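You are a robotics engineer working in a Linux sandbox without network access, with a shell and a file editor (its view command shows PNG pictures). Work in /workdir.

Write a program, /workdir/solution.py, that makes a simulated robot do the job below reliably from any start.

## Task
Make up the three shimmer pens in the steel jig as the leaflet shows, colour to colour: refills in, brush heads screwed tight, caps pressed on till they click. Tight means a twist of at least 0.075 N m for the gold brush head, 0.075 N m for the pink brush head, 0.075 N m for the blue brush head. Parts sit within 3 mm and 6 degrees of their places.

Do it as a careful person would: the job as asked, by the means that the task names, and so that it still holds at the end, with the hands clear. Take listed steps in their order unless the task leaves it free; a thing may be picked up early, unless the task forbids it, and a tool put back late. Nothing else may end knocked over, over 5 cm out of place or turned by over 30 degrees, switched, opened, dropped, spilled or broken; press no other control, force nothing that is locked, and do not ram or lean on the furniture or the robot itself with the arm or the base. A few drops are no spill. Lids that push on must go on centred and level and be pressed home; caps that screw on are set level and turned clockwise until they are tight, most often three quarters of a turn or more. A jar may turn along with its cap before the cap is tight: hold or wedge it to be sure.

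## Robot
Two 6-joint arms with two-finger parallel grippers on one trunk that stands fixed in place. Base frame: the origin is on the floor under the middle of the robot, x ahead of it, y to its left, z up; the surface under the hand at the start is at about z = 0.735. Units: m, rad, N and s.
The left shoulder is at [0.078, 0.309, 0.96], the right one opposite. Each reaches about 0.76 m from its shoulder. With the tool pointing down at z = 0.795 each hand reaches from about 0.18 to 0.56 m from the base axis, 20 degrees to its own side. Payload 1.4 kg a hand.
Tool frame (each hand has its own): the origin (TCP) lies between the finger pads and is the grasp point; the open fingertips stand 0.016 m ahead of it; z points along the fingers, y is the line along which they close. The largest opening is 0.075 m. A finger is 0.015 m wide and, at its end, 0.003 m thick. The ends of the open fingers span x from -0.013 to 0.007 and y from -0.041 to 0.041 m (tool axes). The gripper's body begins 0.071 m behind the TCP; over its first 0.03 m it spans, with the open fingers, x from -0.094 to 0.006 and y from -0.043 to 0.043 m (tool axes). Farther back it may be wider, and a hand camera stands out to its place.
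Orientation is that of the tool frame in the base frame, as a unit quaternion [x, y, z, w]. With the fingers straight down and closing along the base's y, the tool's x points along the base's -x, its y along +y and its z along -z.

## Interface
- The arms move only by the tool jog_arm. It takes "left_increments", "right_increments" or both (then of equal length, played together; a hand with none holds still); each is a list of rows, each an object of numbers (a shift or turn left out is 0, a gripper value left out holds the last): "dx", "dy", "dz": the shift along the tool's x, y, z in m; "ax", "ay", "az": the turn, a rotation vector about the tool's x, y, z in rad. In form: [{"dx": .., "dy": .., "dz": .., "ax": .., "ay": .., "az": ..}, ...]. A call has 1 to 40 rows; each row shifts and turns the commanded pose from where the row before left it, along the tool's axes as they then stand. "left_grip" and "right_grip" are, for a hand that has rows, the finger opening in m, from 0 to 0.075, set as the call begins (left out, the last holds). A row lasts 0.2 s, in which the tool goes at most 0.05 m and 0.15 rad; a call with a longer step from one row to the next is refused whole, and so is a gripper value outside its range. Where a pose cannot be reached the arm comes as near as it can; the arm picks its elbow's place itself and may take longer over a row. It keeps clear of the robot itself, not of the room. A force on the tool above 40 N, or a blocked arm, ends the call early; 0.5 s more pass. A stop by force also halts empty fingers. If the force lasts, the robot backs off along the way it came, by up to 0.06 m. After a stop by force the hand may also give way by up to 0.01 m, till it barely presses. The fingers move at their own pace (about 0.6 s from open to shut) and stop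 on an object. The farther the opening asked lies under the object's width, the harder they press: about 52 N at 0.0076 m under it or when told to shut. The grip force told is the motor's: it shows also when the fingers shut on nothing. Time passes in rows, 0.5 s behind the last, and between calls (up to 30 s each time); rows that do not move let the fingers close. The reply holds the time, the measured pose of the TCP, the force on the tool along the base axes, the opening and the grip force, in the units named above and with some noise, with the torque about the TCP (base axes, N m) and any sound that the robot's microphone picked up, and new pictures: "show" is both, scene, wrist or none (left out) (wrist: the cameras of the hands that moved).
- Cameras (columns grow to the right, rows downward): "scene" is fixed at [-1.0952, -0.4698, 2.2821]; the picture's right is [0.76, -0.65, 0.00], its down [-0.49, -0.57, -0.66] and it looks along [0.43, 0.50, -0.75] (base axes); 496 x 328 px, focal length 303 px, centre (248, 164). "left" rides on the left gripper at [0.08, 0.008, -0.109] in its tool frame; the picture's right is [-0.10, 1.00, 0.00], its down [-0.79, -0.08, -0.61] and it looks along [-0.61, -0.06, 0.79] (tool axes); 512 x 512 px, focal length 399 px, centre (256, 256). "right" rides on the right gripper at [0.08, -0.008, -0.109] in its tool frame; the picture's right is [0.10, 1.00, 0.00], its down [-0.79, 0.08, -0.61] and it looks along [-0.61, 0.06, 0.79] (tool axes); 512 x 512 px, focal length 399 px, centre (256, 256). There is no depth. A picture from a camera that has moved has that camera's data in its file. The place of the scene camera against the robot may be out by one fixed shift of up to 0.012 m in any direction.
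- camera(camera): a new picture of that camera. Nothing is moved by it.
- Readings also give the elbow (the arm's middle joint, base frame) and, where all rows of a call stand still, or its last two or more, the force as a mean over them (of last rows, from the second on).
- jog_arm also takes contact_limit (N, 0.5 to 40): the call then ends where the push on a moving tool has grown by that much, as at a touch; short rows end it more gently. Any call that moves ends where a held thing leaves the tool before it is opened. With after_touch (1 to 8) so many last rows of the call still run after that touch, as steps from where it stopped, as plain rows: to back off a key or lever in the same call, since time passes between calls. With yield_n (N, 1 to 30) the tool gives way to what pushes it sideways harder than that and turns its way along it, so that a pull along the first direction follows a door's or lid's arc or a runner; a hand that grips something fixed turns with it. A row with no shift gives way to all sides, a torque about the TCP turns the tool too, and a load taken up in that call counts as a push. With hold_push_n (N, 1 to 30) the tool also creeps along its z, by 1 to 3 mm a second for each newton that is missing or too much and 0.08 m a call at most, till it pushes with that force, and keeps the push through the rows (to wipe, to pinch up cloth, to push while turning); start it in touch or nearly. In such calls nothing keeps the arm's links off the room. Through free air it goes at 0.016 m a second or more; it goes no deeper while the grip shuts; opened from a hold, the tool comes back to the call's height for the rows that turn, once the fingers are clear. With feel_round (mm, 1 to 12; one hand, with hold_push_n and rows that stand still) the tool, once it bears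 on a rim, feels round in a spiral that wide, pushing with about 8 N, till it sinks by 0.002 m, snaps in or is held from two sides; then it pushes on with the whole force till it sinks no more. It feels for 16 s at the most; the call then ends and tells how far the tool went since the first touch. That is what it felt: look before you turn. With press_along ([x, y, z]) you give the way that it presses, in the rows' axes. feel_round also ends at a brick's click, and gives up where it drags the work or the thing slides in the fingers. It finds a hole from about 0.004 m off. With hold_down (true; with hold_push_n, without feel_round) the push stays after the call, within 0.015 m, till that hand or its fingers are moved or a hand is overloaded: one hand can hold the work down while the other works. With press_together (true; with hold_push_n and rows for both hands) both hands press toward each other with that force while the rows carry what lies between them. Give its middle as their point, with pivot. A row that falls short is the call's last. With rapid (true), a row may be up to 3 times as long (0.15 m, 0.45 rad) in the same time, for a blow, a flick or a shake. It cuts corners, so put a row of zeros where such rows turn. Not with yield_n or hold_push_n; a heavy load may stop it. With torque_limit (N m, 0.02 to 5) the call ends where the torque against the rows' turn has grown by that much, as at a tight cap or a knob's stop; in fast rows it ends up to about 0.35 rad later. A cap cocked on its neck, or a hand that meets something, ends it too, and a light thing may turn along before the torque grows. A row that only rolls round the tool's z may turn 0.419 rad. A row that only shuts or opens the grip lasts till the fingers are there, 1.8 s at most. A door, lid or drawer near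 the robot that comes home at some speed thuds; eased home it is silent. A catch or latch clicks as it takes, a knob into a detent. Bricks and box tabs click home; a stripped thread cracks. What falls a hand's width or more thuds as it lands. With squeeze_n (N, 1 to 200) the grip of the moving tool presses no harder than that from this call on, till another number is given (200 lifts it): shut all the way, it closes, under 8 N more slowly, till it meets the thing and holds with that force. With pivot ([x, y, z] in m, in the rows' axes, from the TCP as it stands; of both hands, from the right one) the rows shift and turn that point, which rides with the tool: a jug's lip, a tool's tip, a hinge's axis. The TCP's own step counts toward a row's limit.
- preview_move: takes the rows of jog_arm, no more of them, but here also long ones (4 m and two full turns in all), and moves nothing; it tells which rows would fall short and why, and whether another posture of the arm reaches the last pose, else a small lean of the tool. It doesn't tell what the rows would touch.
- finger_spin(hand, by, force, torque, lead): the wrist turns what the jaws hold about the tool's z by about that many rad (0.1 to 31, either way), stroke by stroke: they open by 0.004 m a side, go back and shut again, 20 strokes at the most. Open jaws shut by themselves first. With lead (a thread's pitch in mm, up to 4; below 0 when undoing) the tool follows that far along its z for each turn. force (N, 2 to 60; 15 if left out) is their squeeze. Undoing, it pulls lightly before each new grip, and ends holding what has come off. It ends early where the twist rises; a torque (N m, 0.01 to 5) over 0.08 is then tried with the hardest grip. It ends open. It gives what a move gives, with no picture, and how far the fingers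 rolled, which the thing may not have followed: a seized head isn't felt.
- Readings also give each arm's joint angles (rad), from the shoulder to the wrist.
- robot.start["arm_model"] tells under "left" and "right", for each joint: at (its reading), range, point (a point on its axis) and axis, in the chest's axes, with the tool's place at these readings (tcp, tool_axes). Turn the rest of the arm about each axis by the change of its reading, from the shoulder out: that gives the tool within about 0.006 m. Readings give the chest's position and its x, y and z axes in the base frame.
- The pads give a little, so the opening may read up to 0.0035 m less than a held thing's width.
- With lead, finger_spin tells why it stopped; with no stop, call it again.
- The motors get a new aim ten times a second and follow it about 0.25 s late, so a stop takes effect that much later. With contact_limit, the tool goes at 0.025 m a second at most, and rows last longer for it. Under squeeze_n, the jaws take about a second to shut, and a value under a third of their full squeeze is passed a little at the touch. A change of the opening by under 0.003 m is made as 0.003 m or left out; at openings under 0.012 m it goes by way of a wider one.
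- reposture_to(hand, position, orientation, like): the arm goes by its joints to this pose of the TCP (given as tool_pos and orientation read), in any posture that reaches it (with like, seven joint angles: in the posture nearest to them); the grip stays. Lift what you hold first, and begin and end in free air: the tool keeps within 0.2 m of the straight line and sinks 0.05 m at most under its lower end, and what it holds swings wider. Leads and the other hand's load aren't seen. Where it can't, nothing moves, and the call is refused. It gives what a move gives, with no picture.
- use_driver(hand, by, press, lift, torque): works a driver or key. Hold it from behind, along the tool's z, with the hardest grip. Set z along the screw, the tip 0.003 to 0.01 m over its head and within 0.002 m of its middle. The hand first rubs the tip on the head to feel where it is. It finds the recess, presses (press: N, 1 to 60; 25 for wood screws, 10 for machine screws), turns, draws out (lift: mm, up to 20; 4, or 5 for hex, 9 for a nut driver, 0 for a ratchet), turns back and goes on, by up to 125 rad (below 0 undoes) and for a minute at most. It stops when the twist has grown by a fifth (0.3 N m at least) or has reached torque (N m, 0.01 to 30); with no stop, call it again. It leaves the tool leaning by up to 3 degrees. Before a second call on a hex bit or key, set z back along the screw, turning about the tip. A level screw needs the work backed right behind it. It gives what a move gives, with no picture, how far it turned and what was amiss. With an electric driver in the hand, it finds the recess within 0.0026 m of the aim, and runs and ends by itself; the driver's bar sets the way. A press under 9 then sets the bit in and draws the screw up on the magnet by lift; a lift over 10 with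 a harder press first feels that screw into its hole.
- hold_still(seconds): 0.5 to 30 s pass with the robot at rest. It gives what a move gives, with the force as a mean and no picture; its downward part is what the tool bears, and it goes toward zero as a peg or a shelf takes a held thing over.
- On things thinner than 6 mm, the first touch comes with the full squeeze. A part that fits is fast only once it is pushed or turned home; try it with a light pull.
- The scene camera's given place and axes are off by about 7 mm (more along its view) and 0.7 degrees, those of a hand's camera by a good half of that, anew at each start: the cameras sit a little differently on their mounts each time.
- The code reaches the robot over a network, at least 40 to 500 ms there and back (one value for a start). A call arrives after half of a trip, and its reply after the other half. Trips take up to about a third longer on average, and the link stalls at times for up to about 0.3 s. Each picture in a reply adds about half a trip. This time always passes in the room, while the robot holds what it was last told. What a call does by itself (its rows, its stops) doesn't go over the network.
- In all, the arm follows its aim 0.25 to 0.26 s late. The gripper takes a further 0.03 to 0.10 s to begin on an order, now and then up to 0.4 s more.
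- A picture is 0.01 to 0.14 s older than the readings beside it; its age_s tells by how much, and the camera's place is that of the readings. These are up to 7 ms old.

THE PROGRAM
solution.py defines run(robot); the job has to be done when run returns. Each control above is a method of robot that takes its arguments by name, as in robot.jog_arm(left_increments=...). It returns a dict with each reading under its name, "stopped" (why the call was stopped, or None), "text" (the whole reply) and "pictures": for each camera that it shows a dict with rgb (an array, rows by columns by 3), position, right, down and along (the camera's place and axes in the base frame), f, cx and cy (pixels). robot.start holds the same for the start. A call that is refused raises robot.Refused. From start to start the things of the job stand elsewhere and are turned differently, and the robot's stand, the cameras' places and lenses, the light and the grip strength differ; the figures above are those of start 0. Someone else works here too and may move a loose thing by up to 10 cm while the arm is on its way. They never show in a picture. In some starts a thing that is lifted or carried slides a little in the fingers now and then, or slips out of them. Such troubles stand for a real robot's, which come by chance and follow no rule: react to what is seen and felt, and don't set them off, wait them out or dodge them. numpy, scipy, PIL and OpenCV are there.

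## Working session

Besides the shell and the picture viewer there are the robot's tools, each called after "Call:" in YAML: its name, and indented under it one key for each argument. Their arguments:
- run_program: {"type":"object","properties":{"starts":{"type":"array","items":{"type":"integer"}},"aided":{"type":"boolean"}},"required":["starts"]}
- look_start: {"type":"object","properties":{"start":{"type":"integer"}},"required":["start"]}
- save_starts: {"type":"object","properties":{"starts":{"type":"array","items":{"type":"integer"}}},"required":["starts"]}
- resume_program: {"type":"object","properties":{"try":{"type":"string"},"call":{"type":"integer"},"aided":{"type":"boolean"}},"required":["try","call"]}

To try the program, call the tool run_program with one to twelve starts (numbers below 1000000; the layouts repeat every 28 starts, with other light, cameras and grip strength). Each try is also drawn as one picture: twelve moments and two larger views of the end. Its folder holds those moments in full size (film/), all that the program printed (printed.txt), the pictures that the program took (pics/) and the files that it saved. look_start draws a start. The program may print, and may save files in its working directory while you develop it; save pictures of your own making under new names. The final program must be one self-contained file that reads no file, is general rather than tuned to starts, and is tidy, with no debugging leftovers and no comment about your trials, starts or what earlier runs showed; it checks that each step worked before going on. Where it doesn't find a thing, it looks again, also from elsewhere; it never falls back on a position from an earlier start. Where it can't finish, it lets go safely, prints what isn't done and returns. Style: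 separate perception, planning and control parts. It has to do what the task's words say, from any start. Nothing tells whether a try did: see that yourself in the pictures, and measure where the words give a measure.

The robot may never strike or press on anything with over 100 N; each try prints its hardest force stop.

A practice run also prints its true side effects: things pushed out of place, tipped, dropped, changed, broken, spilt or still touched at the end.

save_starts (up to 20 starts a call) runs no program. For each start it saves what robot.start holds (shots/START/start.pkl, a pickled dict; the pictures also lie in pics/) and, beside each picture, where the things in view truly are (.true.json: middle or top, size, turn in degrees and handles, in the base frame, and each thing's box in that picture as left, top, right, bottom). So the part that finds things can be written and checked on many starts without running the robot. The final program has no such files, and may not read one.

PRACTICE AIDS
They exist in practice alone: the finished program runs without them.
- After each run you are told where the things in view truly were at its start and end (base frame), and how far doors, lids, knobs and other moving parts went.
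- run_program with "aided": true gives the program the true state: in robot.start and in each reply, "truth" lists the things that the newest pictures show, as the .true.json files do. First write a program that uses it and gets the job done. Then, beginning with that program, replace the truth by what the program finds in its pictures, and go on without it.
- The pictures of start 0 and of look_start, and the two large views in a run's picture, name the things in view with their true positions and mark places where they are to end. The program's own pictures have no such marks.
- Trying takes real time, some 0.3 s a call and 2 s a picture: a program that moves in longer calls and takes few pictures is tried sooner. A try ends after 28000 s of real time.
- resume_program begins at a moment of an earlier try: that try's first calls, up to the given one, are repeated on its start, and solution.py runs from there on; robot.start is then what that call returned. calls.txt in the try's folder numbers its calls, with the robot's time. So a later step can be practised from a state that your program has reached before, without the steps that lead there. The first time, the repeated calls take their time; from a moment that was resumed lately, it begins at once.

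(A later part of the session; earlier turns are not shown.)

```bash
cd /workdir && cat dev/src/09_job*
```

```text
# ======================================================================================
# The job
# ======================================================================================

class PenMoved(Trouble):
    """The jig, or the pen in it, is not where it was."""


class Job:
    """The leaflet's steps, each checked and tried again if need be."""
    TRIES = 5
    SCREW_SQUEEZE, TIGHT_TWIST, MOST_STROKES = 16.0, 0.11, 30
    PRESS_FORCES = (5, 9, 12, 14, 16, 18, 20, 22)

    def __init__(self, rig):
        self.rig, self.bench = rig, Bench(rig)
        self.places = {}
        self.troubles = {}

    def run(self):
        bench = self.bench
        bench.survey()
        mark(self, 'survey')  # DEV
        self.steps()

    def steps(self):
        bench, before = self.bench, None
        for kind in FITTINGS:
            supply = np.mean([part.middle for part in bench.things() if part.kind is kind] or [np.zeros(3)], axis=0)
            farthest_first = sorted(COLOURS, key=lambda colour: -np.linalg.norm(bench.jig.socket(colour)[:3, 3] - supply))
            for colour in 2 * farthest_first:
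                if (kind, colour) not in bench.joined and (before is None or (before, colour) in bench.joined):
                    self.fit(kind, colour)
                    mark(self, f'{kind.name[-4:].strip()}_{colour}')  # DEV
            before = kind

    def fit(self, kind, colour):
        """Join one part to its pen, taking up from wherever a failed try left it."""
        bench = self.bench
        for attempt in range(self.TRIES):
            try:
                arm = self.holder()
                if arm is None and not self.sits_on_pen(kind, colour):
                    arm = self.fetch(kind, colour, look_first=attempt > 0)
                if arm is not None:
                    self.seat(arm)
                if kind is HEAD:
                    self.screw(colour)
                if kind is CAP:
                    self.press(colour)
                bench.join(kind, colour)
                return
            except Trouble as trouble:
                trace('TROUBLE', kind.name, colour, trouble)  # DEV
                self.troubles[kind, colour] = str(trouble)
                self.recover(trouble)
        self.put_away()

    def holder(self):
        return next((arm for arm in self.rig.arms if arm.holding), None)

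    def pen_point(self, colour, height):
        pen = self.bench.pens.get(colour)
        return apply(pen.pose if pen else self.bench.jig.socket(colour), height * Z)

    def sits_on_pen(self, kind, colour):
        """Whether a part that was last known to be on its way to the pen turns out to sit there."""
        bench, rest = self.bench, self.pen_point(colour, FITTINGS[kind].rest)
        place = self.places.get((kind, colour))
        if place is None or np.linalg.norm((place - rest)[:2]) > 0.015:
            return False
        arm = bench.nearest_arms(rest)[0]
        bench.park(self.rig.other(arm))
        views = [view for turn in (0.5, -0.5) for view in bench.look_at(arm, rest + 0.7 * kind.length * Z, turn, 35 * DEG, 0.22)]
        return self.check_rest(kind, colour, views)

    # ---- taking and laying down ----

    def planner(self, arm, part):
        bench = self.bench
        return Fetching(arm, part, bench.jig.socket(part.colour), bench.space(part), bench.space(part, bench.pens.get(part.colour)))

    def fetch(self, kind, colour, look_first):
        """Get a part into one of the hands, in a grip that can seat it; gives that arm."""
        bench = self.bench
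        for _ in range(4):
            part = bench.parts.get((kind, colour))
            if look_first or part is None or not part.upright:
                part = bench.find(kind, colour, part.middle if part else self.places.get((kind, colour)))
            self.places[kind, colour] = part.middle
            planners = [self.planner(arm, part) for arm in bench.nearest_arms(part.middle)]
            for planner in planners:
                cost, hold = planner.direct(part)
                if cost < np.inf:
                    trace('direct', part, planner.arm.side, part.middle * 1e3, part.axis, 'cost %.2f lean %.0f' % (cost, hold.lean / DEG))  # DEV
                    self.take(planner.arm, part, hold)
                    return planner.arm
            for planner in planners:
                plan = planner.relay()
                if plan:
                    trace('relay', part, planner.arm.side, part.middle * 1e3, part.axis, 'cost %.2f open %.3f' % (plan[0].cost, plan[0].opening), plan[0].load.moved(plan[1]).middle * 1e3)  # DEV
                    self.take(planner.arm, part, plan[0])
                    self.lay(planner.arm, plan[1], plan[0].opening)
                    break
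            else:
                raise Trouble(f"no hand can take the {part} where it is")
            look_first = True
        raise Trouble(f"the {colour} {kind.name} will not lie so that it can be taken")

    def take(self, arm, part, hold):
        bench = self.bench
        bench.park(self.rig.other(arm))
        bench.travel(arm, reach(arm, hold.tool @ pose(-APPROACH * Z), 0.0), hold.opening)
        views = [self.rig.look(arm)]
        fit = fit_part(part, views, resting_spread(part, 0.003, 0.05), bench.blockers(part), (12, 7, 4, 2.5, 2))
        seen = Part(part.kind, part.colour, fit.pose)
        trace(' pre', views[0].on_grid, 'support %.2f presence %.2f' % (fit.support, presence(views, seen)), pose_gap(part.pose, fit.pose) * 1e3)  # DEV
        shot(views[0], 'pre', [seen], part.middle)  # DEV
        if fit.support < 0.3 or presence(views, seen) < 0.3 or np.linalg.norm(seen.middle - part.middle) > 0.008:
            raise Trouble(f"the {part} is no longer where it was")
        tool = pose(apply(fit.pose @ inv(part.pose), hold.tool[:3, 3]), hold.tool[:3, :3])
        arm.slide(shifted(tool, 0.002 * Z), 0.005)
        arm.settle(tool)
        trace(' settled', pose_gap(arm.tool, tool) * 1e3)  # DEV
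        arm.grip(0.0)
        trace(' width', arm.opening)  # DEV
        if not 1.4 * part.kind.radius < arm.opening < hold.opening - 0.004:
            arm.grip(hold.opening)
            raise Trouble(f"the fingers missed the {part}")
        del bench.parts[part.kind, part.colour]
        arm.load = Part(part.kind, part.colour, hold.load.pose)
        arm.slide(shifted(arm.tool, hold.lift * Z), 0.005)

    def let_go(self, arm, opening):
        """Open the fingers and draw them back; gives the part as it was left."""
        part, arm.load = arm.load.moved(arm.tool), None
        self.bench.parts[part.kind, part.colour], self.places[part.kind, part.colour] = part, part.middle
        arm.grip(opening)
        arm.slide(arm.tool @ pose(-APPROACH * Z))
        return part

    def lay(self, arm, tool, opening):
        self.bench.travel(arm, reach(arm, shifted(tool, 0.025 * Z), 0.0))
        arm.slide(shifted(tool, 0.003 * Z), 0.004)
        arm.settle(tool)
        self.let_go(arm, opening)

    def put_away(self):
        """Lay whatever a hand still holds on the mat."""
        arm = self.holder()
        if arm is not None:
            self.bench.park(self.rig.other(arm))
            opening = min(OPEN, arm.opening + 0.018)
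            tool = self.planner(arm, arm.load.moved(arm.tool)).laying(arm.load, opening)
            if tool is None:
                raise Trouble(f"there is no room to lay the {arm.load} down")
            self.lay(arm, tool, opening)

    # ---- bringing a part to its pen ----

    def refit_pen(self, colour, views, hiding):
        """Follow a pen as it rocks in its socket, and set views that missed the grid by it."""
        bench = self.bench
        pen = bench.pens.get(colour)
        hiding = bench.blockers(pen) + hiding

        def fit_in(some, shift, tilt, reaches):
            if pen is None:
                solids = [solid for solid in hiding if solid[0] is not JIG_BLOCK]
                return fit_jig(bench.jig, some, [shift, shift, 0.0002, 0.001, 0.001, tilt / 10], solids, reaches)
            return fit_part(pen, some, free_spread(pen, shift, shift / 2, tilt), hiding, reaches, pen.at(0.01))

        placed = [view for view in views if view.on_grid] or views[-1:]
        fit = fit_in(placed, 0.0006, 0.025, (8, 4, 2.5, 2))
        note = ['%.2f' % fit.support]  # DEV
        if fit.support < 0.25:
            for v in views: shot(v, 'pen?', [pen] if pen else [], self.pen_point(colour, 0.05))  # DEV
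            raise PenMoved(f"the place of the {colour} pen is not as it was")
        (pen or bench.jig).pose = fit.pose
        for view in views:
            if view not in placed:
                own = fit_in([view], 0.002, 0.002, (9, 5, 2.5, 2))
                note.append(('%.2f' % own.support, (fit.pose - own.pose)[:3, 3] * 1e3))  # DEV
                if own.support > 0.3:
                    view.move((fit.pose - own.pose)[:3, 3])
        self.note = note  # DEV

    def sight(self, arm, search=False):
        """See with both cameras where a held part and its pen are; gives the part."""
        bench, views = self.bench, [self.rig.look(arm), self.rig.look(self.rig.other(arm))]
        part = arm.load.moved(arm.tool)
        self.refit_pen(part.colour, views, part.solids())

        def fit_from(start):
            return fit_part(Part(part.kind, part.colour, start), views, free_spread(part, 0.002, 0.002, 0.04), bench.blockers())

        fit = fit_from(part.pose)
        if search or fit.support < 0.35:
            other = fit_from(find_in_hand(views, part, arm.tool))
            fit = other if other.count > 1.15 * fit.count else fit
        trace('  sight pen', self.note, 'part %.2f' % fit.support, fit.count, pose_gap(part.pose, fit.pose) * 1e3)  # DEV
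        part.pose = fit.pose
        if search or fit.support < 0.25: [shot(v, 'sight', [part] + [p for p in [bench.pens.get(part.colour)] if p], part.at(0.005)) for v in views]  # DEV
        if fit.support < 0.25 and fit.count < 40:
            raise Trouble(f"the {part} is not to be made out in the fingers")
        if search and part.kind is CAP: trace('  band', band_evidence(views, part))  # DEV
        arm.load = part.moved(inv(arm.tool))
        if search and part.kind is CAP and band_evidence(views, part) < -0.15:
            arm.load.pose = arm.load.pose @ pose(CAP.length * Z, rot(np.pi * Y))
            raise Trouble(f"the {part} is the wrong way up")
        return part

    def seat(self, arm):
        """Carry a held part to its pen, lead it in or on, and let it go there."""
        bench, kind, colour = self.bench, arm.load.kind, arm.load.colour
        fitting, pen = FITTINGS[kind], bench.pens.get(colour)
        top = fitting.mouths[0][0]

        def tool_at(height):
            return pose(self.pen_point(colour, height), axes) @ inv(arm.load.pose)

        for first in (True, False):
            cost, axes = plan_placing(arm, bench.space(pen), arm.load, bench.jig.socket(colour))
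            if cost == np.inf:
                self.put_away()
                raise Trouble(f"the {colour} {kind.name} cannot be seated as it is held")
            if first:
                bench.park(self.rig.other(arm))
            if first or np.linalg.norm(pose_gap(arm.tool, tool_at(top + OVERHEAD))[3:]) > 0.2:
                bench.travel(arm, reach(arm, tool_at(top + OVERHEAD), 0.0))
                bench.watch(arm, [self.pen_point(colour, top + rise) for rise in (0.002, 0.02)],
                            [tool_at(top), tool_at(fitting.rest) @ pose(-0.02 * Z)], pen)
                self.sight(arm, search=True)
        for mouth, tolerance in fitting.mouths:
            self.enter(arm, axes, mouth, tolerance)
        for _ in range(3):
            arm.slide(tool_at(fitting.release), 0.002)
            short = (arm.load.moved(arm.tool).at(0) - self.pen_point(colour, max(fitting.release, fitting.rest)))[2]
            trace('  lowered, short by %.1f' % (short * 1e3))  # DEV
            if short < 0.005:
                break
        else:
            raise Trouble(f"the {colour} {kind.name} will not go down")
        self.let_go(arm, STYLES[kind].opening)
        if not self.check_rest(kind, colour, [self.rig.look(arm), self.rig.look(self.rig.other(arm))]):
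            raise Trouble(f"the {colour} {kind.name} does not sit in its place")

    def enter(self, arm, axes, mouth, tolerance):
        """Line a held part up just over a mouth and dip it in."""
        colour = arm.load.colour
        for _ in range(4):
            foot = arm.load.pose[:3, 3]
            hover = pose(self.pen_point(colour, mouth) - arm.dipping(foot, 0.003), axes) @ inv(arm.load.pose)
            arm.slide(hover, 0.002)
            arm.settle(hover, foot, max(tolerance, 0.0008))
            for _ in range(8):
                part, foot = self.sight(arm), arm.load.pose[:3, 3]
                height = (part.at(0) - self.pen_point(colour, mouth))[2]
                goal = pose(self.pen_point(colour, mouth) - arm.dipping(foot, np.clip(height, 0.0015, 0.004)), axes)
                gap = pose_gap(part.pose, goal)
                gap[3:] *= ramp(np.abs(gap[3:]), 0.015, 0.05)
                trace('   gap', gap * 1e3, 'height %.1f' % (height * 1e3))  # DEV
                if np.linalg.norm(gap[:2]) < tolerance and abs(gap[2]) < 0.0012 and np.abs(gap[3:]).max() < 0.07:
                    break
                if np.linalg.norm(gap[:3]) > 0.0025:
                    arm.settle(goal @ inv(arm.load.pose), foot, 0.0008)
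                else:
                    arm.nudge(gap, foot, 0.8 * tolerance)
            for _ in range(2):
                height = (arm.load.moved(arm.tool).at(0) - self.pen_point(colour, mouth))[2]
                if height > -0.0025:
                    arm.dip(foot, height + 0.004)
            miss = self.sight(arm).at(0) - self.pen_point(colour, mouth)
            trace('   dipped', miss * 1e3)  # DEV
            if miss[2] < -0.002 and np.linalg.norm(miss[:2]) < tolerance + 0.003:
                return
            trace('   MISSED')  # DEV
            arm.slide(shifted(arm.tool, (0.004 - min(miss[2], 0)) * Z), 0.002)
        raise Trouble(f"the {arm.load} does not find its way in")

    def check_rest(self, kind, colour, views):
        """Whether the views show a part on its pen or in its socket; if so, it is recorded there."""
        bench, fitting = self.bench, FITTINGS[kind]
        bench.parts.pop((kind, colour), None)
        base = bench.pens[colour].pose if colour in bench.pens else bench.jig.socket(colour)
        part = Part(kind, colour, base @ pose(fitting.rest * Z))
        self.refit_pen(colour, views, part.solids() if kind is not REFILL else [])
        part.pose = shifted(part.pose, self.pen_point(colour, fitting.rest) - part.at(0))
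        fit = fit_part(part, views, free_spread(part, 0.0006, 0.003, 0.02), bench.blockers(), (9, 5, 2.5, 2))
        part.pose = fit.pose
        miss = part.at(0) - self.pen_point(colour, fitting.rest)
        trace(' rest', self.note, '%.2f' % fit.support, fit.count, miss * 1e3, part.axis)  # DEV
        for v in views: shot(v, 'rest', [part], part.at(0.7 * kind.length))  # DEV
        sits = fit.support > 0.3 and fit.count > 12 and np.linalg.norm(miss[:2]) < 0.003 and part.axis[2] > 0.99
        if sits and fitting.home - fitting.rest - 0.002 < miss[2] < (0.002 if fitting.rest == fitting.home else 0.005):
            bench.parts[kind, colour] = part
            return True
        return False

    # ---- screwing and pressing ----

    def come_round(self, part, height, plan):
        """Bring open fingers round a part that sits on its pen; gives the arm, its way and the point between them."""
        bench = self.bench
        space = bench.space(part, bench.pens[part.colour])
        cost, way, arm = min(((*plan(arm, space, part.at(height)), arm) for arm in self.rig.arms), key=lambda option: option[0])
        if way is None:
            raise Trouble(f"no hand can work on the {part}")
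        trace(' work', arm.side, 'lean %.0f sweep %.0f' % (way.lean / DEG, (way.first - way.last) / DEG))  # DEV
        bench.park(self.rig.other(arm))
        bench.travel(arm, reach(arm, way.tool(part.at(height)) @ pose(-APPROACH * Z), 0.0), way.OPENING)
        point = self.height_on_pen(arm, part, height)[0]
        arm.slide(way.tool(point), 0.005)
        return arm, way, point

    def height_on_pen(self, arm, part, height):
        """Look at a part on its pen; gives a point so high on it, and its own height over the socket's floor."""
        bench, views = self.bench, [self.rig.look(arm)]
        pen = bench.pens[part.colour]
        own = (part.at(0) - pen.at(0))[2]
        self.refit_pen(part.colour, views, [])
        part.pose = pen.pose @ pose(own * Z)
        fit = fit_part(part, views, free_spread(part, 0.0005, 0.003, 0.01), bench.blockers(part), (12, 7, 4, 2.5, 2))
        part.pose = fit.pose
        trace(' on pen', views[0].on_grid, self.note, '%.2f' % fit.support, 'height %.1f' % ((part.at(0) - pen.at(0))[2] * 1e3))  # DEV
        shot(views[0], 'on pen', [part, pen], part.at(0.01))  # DEV
        if fit.support < 0.25:
            raise Trouble(f"the {part} is no longer on its pen")
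        return part.at(height), (part.at(0) - pen.at(0))[2]

    def close_round(self, arm, way, point, part, squeeze):
        arm.settle(way.tool(point), way.DEPTH * Z)
        arm.grip(0.0, squeeze)
        if abs(arm.opening - 2 * part.kind.radius) > 0.004:
            raise Trouble(f"the fingers did not close round the {part}")

    def stroke(self, arm, way, point, force):
        """Turn the hand clockwise about a pen; gives the mean torque against it."""
        torques, count = [], int((way.first - way.last) / (9 * DEG)) + 1
        for shares in np.linspace(0, 1, 3 * count + 1)[1:].reshape(3, count):
            arm.drive(self.arc(arm, way, point, shares), point=way.DEPTH * Z, force=force)
            torques.append(arm.torque[2])
        arm.relax()
        return np.mean(torques)

    @staticmethod
    def arc(arm, way, point, shares):
        path = [reach(arm, way.tool(point, share), 0.0) for share in shares]
        if any(q is None for q in path):
            raise Trouble(f"the {arm.side} arm cannot turn about the pen")
        return path

    def screw(self, colour):
        """Turn a head stroke by stroke till the fingers slip on it with well over the twist that is asked."""
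        head, fitting = self.bench.parts[HEAD, colour], FITTINGS[HEAD]
        arm, way, point = self.come_round(head, 0.012, plan_strokes)
        idle, tight, turned = self.stroke(arm, way, point, 0.0), 0, 0.0
        for _ in range(self.MOST_STROKES):
            arm.follow(self.arc(arm, way, point, np.linspace(1, 0, 16)[1:]))
            arm.take_aim()
            self.close_round(arm, way, point, head, self.SCREW_SQUEEZE + max(0.0, turned - 15))
            twist = self.stroke(arm, way, point, 2.0) - idle
            arm.grip(way.OPENING)
            tight, turned = (tight + 1) * (twist > self.TIGHT_TWIST), turned + way.first - way.last
            trace('  stroke idle %.2f twist %.2f turned %.0f' % (idle, twist, turned / DEG))  # DEV
            if tight == 2:
                break
        arm.slide(arm.tool @ pose(-APPROACH * Z))
        head.pose = shifted(head.pose, self.pen_point(colour, fitting.home + 0.001) - head.at(0))
        if self.height_on_pen(arm, head, 0.0)[1] > fitting.home + 0.002 or tight < 2:
            raise Trouble(f"the {head} is not screwed down tight")

    def press(self, colour):
        """Push a cap down, harder and harder, till it is heard to click."""
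        cap = self.bench.parts[CAP, colour]
        arm, way, point = self.come_round(cap, 0.028, plan_press)
        self.close_round(arm, way, point, cap, 30.0)
        self.rig.heard.clear()
        q, clicked = arm.q, False
        for force in self.PRESS_FORCES:
            arm.send([arm.easy_aim(q) + arm.push_lead(q, way.DEPTH * Z, force)], rests=2)
            clicked = any("snap" in sound or "click" in sound for sound in self.rig.heard)
            if clicked:
                break
        trace('  pressed', force, self.rig.reply[arm.side + '_ft_force'], self.rig.heard)  # DEV
        arm.relax()
        arm.grip(way.OPENING)
        arm.slide(arm.tool @ pose(-APPROACH * Z))
        if self.height_on_pen(arm, cap, 0.0)[1] > FITTINGS[CAP].home + 0.0025 or not clicked:
            raise Trouble(f"the {cap} did not click")

    # ---- when something has gone wrong ----

    def draw_back(self, arm):
        """Get a hand away from what it was at: a load straight up, empty fingers open and backward."""
        if arm.holding:
            load = arm.load.moved(arm.tool)
            top = self.pen_point(load.colour, FITTINGS[load.kind].mouths[0][0] + OVERHEAD)
            near = np.linalg.norm((load.at(0) - top)[:2]) < 0.03
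            rise = (top - load.at(0))[2] if near else MAT_Z + 0.04 - load.balls()[:, 2].min()
            if rise > 0.003:
                arm.slide(shifted(arm.tool, rise * Z), 0.003)
            return
        if arm.load:
            self.places[arm.load.kind, arm.load.colour] = np.r_[arm.load.moved(arm.tool).middle[:2], MAT_Z + 0.01]
            arm.load = None
        if arm.opening < 0.03:
            arm.grip(0.035)
        if self.bench.space().hand_gap(arm.tool, arm.opening) < 0.012:
            arm.slide(arm.tool @ pose(-APPROACH * Z))

    def recover(self, trouble):
        try:
            for arm in self.rig.arms:
                self.draw_back(arm)
            if isinstance(trouble, PenMoved):
                free = self.rig.other(self.holder()) if self.holder() else self.rig.left
                self.bench.park(self.rig.other(free))
                self.bench.find_jig_again(free)
        except Trouble as more:
            print(f"While backing off: {more}.")

    def finish(self):
        """Let go safely, take the hands clear, and say what is not done."""
        actions = [functools.partial(self.draw_back, arm) for arm in self.rig.arms] + [self.put_away]
        for action in actions + [functools.partial(self.bench.park, arm) for arm in 2 * self.rig.arms]:
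            try:
                action()
            except Trouble as trouble:
                print(f"While clearing up: {trouble}.")
        undone = [(kind, colour) for colour in COLOURS for kind in FITTINGS if (kind, colour) not in self.bench.joined]
        for kind, colour in undone:
            print(f"Not done: the {colour} {kind.name} ({self.troubles.get((kind, colour), 'not reached')}).")
        if not undone:
            print("All three pens are made up: refills in, heads tight, caps clicked.")


def run(robot):
    job = Job(Rig(robot))
    try:
        job.run()
    except Trouble as trouble:
        print(f"Cannot go on: {trouble}.")
    finally:
        job.finish()
```

```bash
cd /workdir && cat dev/src/01_geometry.py dev/src/02_things.py dev/src/03_kinematics.py
```

```text
"""Make up three shimmer pens in the steel jig: barrels, refills, brush heads, caps.

The arms' own readings are too coarse for this work, so every hand picture is located on the
cutting mat's grid. The "world" frame below is that of the grid, laid as near to the base frame
as it goes. Poses are 4 x 4 matrices; a part's frame has its origin in the middle of its lower
end and its z along its axis. Units: m, rad, N, s.
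"""
import functools
import itertools
from dataclasses import dataclass

import cv2
import numpy as np
from scipy.optimize import lsq_linear
from scipy.spatial import ConvexHull, cKDTree
from scipy.spatial.distance import cdist
from scipy.spatial.transform import Rotation


# ======================================================================================
# Geometry
# ======================================================================================

X, Y, Z = np.eye(3)
DEG = np.pi / 180


def unit(v):
    return v / (np.linalg.norm(v, axis=-1, keepdims=True) + 1e-12)


def wrap(angle, period=2 * np.pi):
    return (angle + period / 2) % period - period / 2


def heading(angle):
    return np.array([np.cos(angle), np.sin(angle), 0.0])


def azimuth(v):
    return np.arctan2(v[1], v[0])


def rot(vector):
    return cv2.Rodrigues(np.asarray(vector, float))[0]


def rotvec(matrix):
    return Rotation.from_matrix(matrix).as_rotvec()


def pose(position=(0, 0, 0), rotation=np.eye(3)):
    T = np.eye(4)
    T[:3, :3], T[:3, 3] = rotation, position
    return T


def inv(T):
    return pose(-T[:3, :3].T @ T[:3, 3], T[:3, :3].T)


def apply(T, points):
    return np.asarray(points) @ T[:3, :3].T + T[:3, 3]


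def from_twist(twist):
    return pose(twist[:3], rot(twist[3:]))


def to_twist(T):
    return np.r_[T[:3, 3], rotvec(T[:3, :3])]


def pose_gap(A, B):
    """The shift and the turn from pose A to pose B, in the axes that both are given in."""
    return np.r_[B[:3, 3] - A[:3, 3], rotvec(B[:3, :3] @ A[:3, :3].T)]


def shifted(T, shift):
    return pose(T[:3, 3] + shift, T[:3, :3])


def turned(T, vector, about):
    """T turned by a rotation vector about a point."""
    R = rot(vector)
    return pose(about + R @ (T[:3, 3] - about), R @ T[:3, :3])


def swing(a, b):
    """The least rotation vector that turns direction a into direction b."""
    normal = np.cross(a, b)
    return unit(normal) * np.arctan2(np.linalg.norm(normal), a @ b)


def blend(A, B, share):
    turn = rotvec(A[:3, :3].T @ B[:3, :3])
    return pose(A[:3, 3] + share * (B[:3, 3] - A[:3, 3]), A[:3, :3] @ rot(share * turn))


def axis_pose(origin, axis):
    return pose(origin, rot(swing(Z, unit(axis))))


def tool_axes(bearing, lean):
    """Fingers closing level and leaning from straight down toward a bearing.

    A positive lean takes the hand camera under the fingers, a negative one over them.
    """
    return rot(bearing * Z) @ rot(-lean * Y) @ np.diag([-1.0, 1.0, -1.0])


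class Piece:
    """A convex piece of a thing, with the paint that it shows."""

    def __init__(self, points, paint=None):
        self.points = np.asarray(points, float)
        self.paint = paint
        self.planes = np.unique(ConvexHull(self.points).equations.round(6), axis=0)

    def distance(self, points):
        """A lower bound of each point's distance, below zero inside."""
        return (points @ self.planes[:, :3].T + self.planes[:, 3]).max(axis=-1)

    def hides(self, eye, points, grow=0.0):
        """Which points lie in or behind the piece, seen from an eye outside it."""
        start = self.planes[:, :3] @ eye + self.planes[:, 3] - grow
        rate = (points - eye) @ self.planes[:, :3].T
        share = -start / np.where(np.abs(rate) < 1e-12, 1e-12, rate)
        enter = np.where(rate < 0, share, 0.0).max(axis=1)
        leave = np.where(rate >= 0, share, 1.0).min(axis=1)
        return (enter < np.minimum(leave, 1.0)) & (start.max() > 0)


def box(xs, ys, zs, paint=None):
    return Piece([(x, y, z) for x in xs for y in ys for z in zs], paint)


def lathe(profile, paint=None, sides=32):
    """A piece turned about z from (height, radius) pairs."""
    angles = np.arange(sides) * 2 * np.pi / sides
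    return Piece([r * heading(a) + z * Z for z, r in profile for a in angles], paint)
# ======================================================================================
# What the things and the hands look like
# ======================================================================================

COLOURS = ("gold", "pink", "blue")
GRID_PITCH = 0.02
DESK_Z = 0.735
MAT_Z = 0.741
JIG_HEIGHT = 0.03
JIG_HALF = (0.032, 0.095)
SOCKET_PITCH = 0.06
SOCKET_DEPTH = 0.0225
TAG_CORNERS = np.array([(-0.0323, 0.0155, 0), (-0.0173, 0.0155, 0), (-0.0173, -0.0155, 0), (-0.0323, -0.0155, 0)])
SOCKET_CORNERS = np.array([0.0125 * heading(-k * 60 * DEG) for k in range(6)])


@dataclass(eq=False)
class Kind:
    """One kind of part. 'body' paint is the pen's own colour."""
    name: str
    length: float
    radius: float
    profile: list
    sides: int = 32

    def __post_init__(self):
        self.pieces = [lathe(rings, paint, self.sides if i == 0 else 32)
                       for i, (paint, rings) in enumerate(self.profile)]
        self.heights = np.arange(0.001, self.length, 0.002)
        rings = np.array([ring for _, rings in self.profile for ring in rings])
        self.radii = np.interp(self.heights, rings[:, 0], rings[:, 1])
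        ends = [rings[-1][0] for _, rings in self.profile]
        self.paints = np.array([self.profile[i][0] for i in np.searchsorted(ends, self.heights)])


BARREL = Kind("barrel", 0.085, 0.009, [
    ("body", [(0.0, 0.0104), (0.077, 0.0104)]),
    ("body", [(0.077, 0.0073), (0.085, 0.0072)])], sides=6)
REFILL = Kind("refill", 0.085, 0.0048, [
    ("body", [(0.0, 0.0048), (0.073, 0.0048)]),
    ("white", [(0.073, 0.0048), (0.085, 0.0048)])])
HEAD = Kind("brush head", 0.0575, 0.011, [
    ("body", [(0.0, 0.0104), (0.002, 0.0109), (0.0205, 0.0109), (0.022, 0.0099)]),
    ("body", [(0.022, 0.0077), (0.030, 0.0077), (0.0345, 0.006), (0.038, 0.0038)]),
    ("metal", [(0.038, 0.0028), (0.043, 0.0028)]),
    ("white", [(0.043, 0.0027), (0.048, 0.003), (0.0575, 0.0004)])])
CAP = Kind("cap", 0.043, 0.0105, [
    ("body", [(0.0, 0.0105), (0.002, 0.0105)]),
    ("metal", [(0.002, 0.0107), (0.006, 0.0107)]),
    ("body", [(0.006, 0.0105), (0.041, 0.0105), (0.043, 0.009)])])


@dataclass
class Fitting:
    """How a kind of part joins a pen, in heights of its lower end over the socket's floor.

    It has to be lined up at each of the mouths, given with their tolerances; it is let go at
    'release', comes to 'rest', and is at 'home' once screwed or pressed. Then the pen looks like 'pen'.
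    """
    mouths: tuple
    release: float
    rest: float
    home: float
    pen: Kind


def pen_kind(*layers):
    """A barrel's body with more pieces on it, each lot raised by so much."""
    profile = BARREL.profile[:1] + [(paint, [(z + height, r) for z, r in rings])
                                    for pieces, height in layers for paint, rings in pieces]
    return Kind("pen", profile[-1][1][-1][0], BARREL.radius, profile, sides=6)


FITTINGS = {
    BARREL: Fitting(((SOCKET_DEPTH, 0.0006),), -0.004, 0.0, 0.0, pen_kind((BARREL.profile[1:], 0.0))),
    REFILL: Fitting(((0.085, 0.0004),), 0.015, 0.012, 0.012,
                    pen_kind((BARREL.profile[1:], 0.0), (REFILL.profile[1:], 0.012))),
    HEAD: Fitting(((0.097, 0.0012), (0.085, 0.0005)), 0.08, 0.081, 0.077, pen_kind((HEAD.profile, 0.077))),
    CAP: Fitting(((0.1345, 0.002), (0.111, 0.001)), 0.098, 0.1, 0.099,
                 pen_kind((HEAD.profile[:1], 0.077), (CAP.profile, 0.099)))}

JIG_BLOCK = box((-JIG_HALF[0], JIG_HALF[0]), (-JIG_HALF[1], JIG_HALF[1]), (-JIG_HEIGHT, 0.0))

STAND = box((-0.019, 0.019), (-0.03, 0.03), (0.0, 0.022))
BACKDROP = box((0.0, 0.3), (-1.0, 1.0), (0.0, 0.28))

OPEN = 0.075

# Hand, in the tool frame. A finger's y is measured outward from its pad.
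FINGER_PIECES = [
    [(0.0065, y, z) for y, z in ((0, 0.016), (0.003, 0.016), (0, -0.014), (0.0076, -0.014))]
    + [(x, y, z) for x, z, t in ((-0.004, 0.016, 0.003), (-0.031, -0.014, 0.0076)) for y in (0, t)],
    [(x, y, z) for z, back, t in ((-0.014, -0.031, 0.0076), (-0.034, -0.05, 0.016))
     for x in (0.0065, back) for y in (0, t)],
    [(x, y, z) for z, back, t in ((-0.034, -0.05, 0.016), (-0.052, -0.094, 0.024),
                                  (-0.07, -0.094, 0.024))
     for x in (0.0065, back) for y in (0, t)]]
FINGERS = {sign: [Piece(np.array(points) * (1, sign, 1)) for points in FINGER_PIECES]
           for sign in (-1, 1)}
HAND_BODY = [box((-0.094, 0.0065), (-0.05, 0.05), (-0.095, -0.062)),
             box((-0.08, -0.01), (-0.033, 0.033), (-0.2, -0.095)),
             box((-0.01, 0.07), (-0.014, 0.014), (-0.128, -0.114)),
             box((0.062, 0.11), (-0.027, 0.027), (-0.14, -0.095))]
# Edges of a finger that its own camera sees against the background, each from end to end.
FINGER_EDGES = np.array([
    [(0.00616, 0.02455, -0.05366), (0.00616, 0.00738, -0.01263)],
    [(0.00591, 0.00760, -0.01258), (0.00602, 0.00240, 0.01639)],
    [(0.00555, 0.00260, 0.01569), (0.00554, 0.00000, 0.01415)],
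    [(-0.00341, 0.00004, 0.01629), (-0.01717, 0.00004, 0.00115)],
    [(-0.01716, 0.00001, 0.00115), (-0.04053, 0.00160, -0.02469)]])


def hand_solids(tool, opening):
    """The hand's convex pieces, each with its pose."""
    solids = [(piece, tool) for piece in HAND_BODY]
    for sign, pieces in FINGERS.items():
        solids += [(piece, tool @ pose(sign * opening / 2 * Y)) for piece in pieces]
    return solids


@dataclass(eq=False)
class Part:
    kind: Kind
    colour: str
    pose: np.ndarray = None

    def __str__(self):
        return f"{self.colour} {self.kind.name}"

    @property
    def axis(self):
        return self.pose[:3, 2]

    def at(self, height):
        return self.pose[:3, 3] + height * self.axis

    @property
    def middle(self):
        return self.at(self.kind.length / 2)

    @property
    def upright(self):
        return self.axis[2] > 0.8

    def moved(self, by):
        return Part(self.kind, self.colour, by @ self.pose)

    def solids(self):
        return [(piece, self.pose) for piece in self.kind.pieces]

    def balls(self):
        """The part as a row of balls: x, y, z, radius."""
        heights, radii = self.kind.heights[1::2], self.kind.radii[1::2]
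        inset = np.clip(heights, radii * 0.6, self.kind.length - radii * 0.6)
        return np.c_[self.pose[:3, 3] + inset[:, None] * self.axis, radii]


@dataclass
class Jig:
    """Its frame lies in the middle of its top; each colour's socket is so far along its y."""
    pose: np.ndarray
    sockets: dict

    def socket(self, colour):
        """The frame of a socket's floor."""
        return self.pose @ pose(self.sockets[colour] * Y - SOCKET_DEPTH * Z)

    def solids(self):
        return [(JIG_BLOCK, self.pose)]


@dataclass
class Mat:
    """The cutting mat from corner to corner."""
    low: np.ndarray
    high: np.ndarray

    def floor(self, places, margin=0.0):
        """The height of the mat or the desk at these places."""
        xy = np.asarray(places)[..., :2]
        return np.where(((xy > self.low - margin) & (xy < self.high + margin)).all(axis=-1), MAT_Z, DESK_Z)
# ======================================================================================
# Arm models: as the motors read it, and as it truly stands
# ======================================================================================

JOINTS = [0, 1, 3, 4, 5, 6]
STIFFNESS = np.array([80.0, 80.0, 80.0, 10.0, 10.0, 10.0])


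class Chain:
    """An arm by its readings: a base yaw, three parallel pitch joints, a wrist yaw and a roll."""

    def __init__(self, model, chest):
        self.rest = np.array(model["at"])[JOINTS]
        self.limits = np.array(model["range"])[JOINTS]
        self.points = np.array(model["point"])[JOINTS] + chest
        self.axes = unit(np.array(model["axis"])[JOINTS])
        axes = Rotation.from_matrix(np.array(model["tool_axes"]).T).as_matrix()
        self.rest_tool = pose(np.array(model["tcp"]) + chest, axes)
        yaw, roll = self.axes[4:]
        self.wrist = self.points[5] + roll * ((self.points[4] - self.points[5]) @ roll)
        self.wrist_in_tool = apply(inv(self.rest_tool), self.wrist)
        self.outward = np.cross(self.axes[1], Z)
        self.upper = self._planar(self.points[2] - self.points[1])
        self.fore = self._planar(self.points[3] - self.points[2])
        self.yaw_terms = self.axes[1] @ roll, self.axes[1] @ np.cross(yaw, roll)

    def _planar(self, v):
        return complex(v[2], v @ self.outward)

    def frames(self, q):
        """The tool's pose, and a point and the direction of each joint's axis."""
        R, t, points, axes = np.eye(3), np.zeros(3), [], []
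        for point, axis, turn in zip(self.points, self.axes, q - self.rest):
            points.append(R @ point + t)
            axes.append(R @ axis)
            R = R @ rot(axis * turn)
            t = points[-1] - R @ point
        return pose(t, R) @ self.rest_tool, np.array(points), np.array(axes)

    def forward(self, q):
        return self.frames(q)[0]

    def jacobian(self, q, point=(0, 0, 0)):
        """Of a point given in the tool frame: three rows of shift, three of turn."""
        tool, points, axes = self.frames(q)
        return np.vstack([np.cross(axes, apply(tool, point) - points).T, axes.T])

    def inverse(self, tool):
        """The elbow-up joint angles for a tool pose, or None out of reach."""
        pitch_axis, yaw_axis, roll_axis = self.axes[1], self.axes[4], self.axes[5]
        wrist = apply(tool, self.wrist_in_tool) - self.points[0]
        base = wrap(azimuth(wrist) - azimuth(self.outward))
        back = rot(-base * Z)
        R = back @ tool[:3, :3] @ self.rest_tool[:3, :3].T
        v = R @ roll_axis
        a, b = self.yaw_terms
        yaw = np.arcsin(np.clip(pitch_axis @ v / np.hypot(a, b) * np.sign(b), -1, 1)) - np.arctan(a / b)
        yawed = rot(yaw * yaw_axis)
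        pitch = np.angle(self._planar(v) / self._planar(yawed @ roll_axis))
        pitched = rot(pitch * pitch_axis)
        w = yawed.T @ pitched.T @ R @ yaw_axis
        roll = np.arctan2(np.cross(yaw_axis, w) @ roll_axis, yaw_axis @ w)
        reach = self._planar(back @ wrist + self.points[0] - self.points[1]
                             - pitched @ (self.wrist - self.points[3]))
        cosine = (abs(reach) ** 2 - abs(self.upper) ** 2 - abs(self.fore) ** 2) / (
            2 * abs(self.upper) * abs(self.fore))
        if abs(cosine) >= 1:
            return None
        elbow = np.arccos(cosine) - np.angle(self.fore / self.upper)
        shoulder = np.angle(reach / (self.upper + self.fore * np.exp(1j * elbow)))
        q = self.rest + [base * self.axes[0][2], shoulder, elbow, pitch - shoulder - elbow, yaw, roll]
        q[[3, 5]] = wrap(q[[3, 5]])
        return q

    def room(self, q):
        """The least angle left to a joint's end, a stretched elbow or a wrist turned square."""
        bend = q[2] - self.rest[2] + np.angle(self.fore / self.upper)
        ends = np.minimum(q - self.limits[:, 0], self.limits[:, 1] - q)
        return min(ends.min(), (bend - 0.2) / 2, ends[4] - 0.3)


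class Calibration:
    """Where a tool truly is in the world for given joint readings, learnt from pictures.

    The unknowns: the pose of the arm's base, six joint offsets and the give of two wrist joints
    under the hand's weight.
    """
    SPREAD = np.r_[0.02, 0.02, 0.006, 0.012, 0.015, 0.02, 0.015, 0.015, 0.015, 0.06, 0.06, 0.06,
                   0.003, 0.003]
    USUAL = np.r_[np.zeros(12), 0.007, 0.007]
    BACKLASH = np.array([0.0025, 0.0, 0.0, 0.0028, 0.0034, 0.0022])
    NOISE = np.r_[[0.0006] * 3, [0.002] * 3]
    HAND_WEIGHT, HAND_MIDDLE = 12.0, np.array([-0.04, 0.0, -0.115])

    def __init__(self, chain):
        self.chain = chain
        self.values = self.USUAL.copy()
        self.covariance = np.diag(self.SPREAD ** 2)
        self.sightings = []
        self.last_miss = None

    def _terms(self, q, lead):
        """The joints' turn by backlash, with the aim leading them so far, and the weight's torque on them."""
        torque = -self.HAND_WEIGHT * self.chain.jacobian(q, self.HAND_MIDDLE)[2]
        return self.BACKLASH * np.tanh((torque - STIFFNESS * lead) / 0.2), torque

    def _model(self, q, slack, torque):
        """The modelled tool pose and its derivatives by the unknowns."""
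        true = q + slack + self.values[6:12]
        true[3:5] += self.values[12:] * torque[3:5]
        tool, points, axes = self.chain.frames(true)
        foot = self.chain.points[0]
        base = shifted(turned(np.eye(4), self.values[3:6], foot), self.values[:3])
        joints = np.vstack([np.cross(axes, tool[:3, 3] - points).T, axes.T])
        tilt = np.vstack([np.cross(np.eye(3), tool[:3, 3] - foot).T, np.eye(3)])
        return base @ tool, np.hstack([np.eye(6)[:, :3], tilt, joints, joints[:, 3:5] * torque[3:5]])

    def tool(self, q, lead=0.0):
        tool = self._model(q, *self._terms(q, lead))[0]
        if self.last_miss is None:
            return tool
        where, miss = self.last_miss
        return tool @ from_twist(miss * np.exp(-np.sum((q - where) ** 2) / 0.35 ** 2))

    def joints(self, tool, lead=0.0):
        """The joint readings at which the tool truly has this pose, or None."""
        q = self.chain.inverse(shifted(tool, -self.values[:3]))
        if q is None:
            q = self.chain.inverse(shifted(tool, -0.04 * unit((tool[:3, 3] - self.chain.points[0]) * (1, 1, 0))))
        for _ in range(3):
            if q is None:
                break
            q = self.chain.inverse(tool @ inv(self.tool(q, lead)) @ self.chain.forward(q))
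        return q

    def learn(self, q, lead, tool, doubt):
        """Take in that the tool was seen at this pose, give or take whole cells of the grid.

        Gives the pose in its likeliest cell, or None if it is too unsure or too far off.
        """
        terms = self._terms(q, lead)
        model, derivatives = self._model(q, *terms)
        noise = self.NOISE * np.hypot(1, doubt / 0.0003)
        scatter = derivatives @ self.covariance @ derivatives.T + np.diag(noise ** 2)
        miss = pose_gap(model, tool)
        likely = scatter[:2, 2:] @ np.linalg.solve(scatter[2:, 2:], miss[2:])
        cells = np.r_[likely + wrap(miss[:2] - likely, GRID_PITCH) - miss[:2], 0]
        tool, miss = shifted(tool, cells), miss + np.r_[cells, 0, 0, 0]
        if doubt > 0.001 or miss @ np.linalg.solve(scatter, miss) > 400:
            return None
        near = [s for s in self.sightings if np.abs(s[0] - q).max() < 0.08]
        if len(near) >= 2:
            self.sightings = [s for s in self.sightings if s is not near[0]]
        self.sightings = self.sightings[-60:] + [(q.copy(), terms, tool, noise)]
        for _ in range(3 if len(self.sightings) < 6 else 1):
            self._refit()
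        self.last_miss = q.copy(), to_twist(inv(self._model(q, *terms)[0]) @ tool)
        return tool

    def _refit(self):
        rows, misses = [np.diag(1 / self.SPREAD)], [(self.USUAL - self.values) / self.SPREAD]
        for q, terms, seen, noise in self.sightings:
            model, derivatives = self._model(q, *terms)
            miss = pose_gap(model, seen) / noise
            trust = 1 / np.sqrt(1 + miss @ miss / 30) if len(self.sightings) >= 6 else 1.0
            rows.append(trust * derivatives / noise[:, None])
            misses.append(trust * miss)
        rows = np.vstack(rows)
        self.covariance = np.linalg.inv(rows.T @ rows)
        self.values += self.covariance @ rows.T @ np.concatenate(misses)

    def move_world(self, shift):
        """Count the grid's cells from another crossing."""
        self.values[:3] += shift
        self.sightings = [(q, terms, shifted(tool, shift), noise) for q, terms, tool, noise in self.sightings]
```

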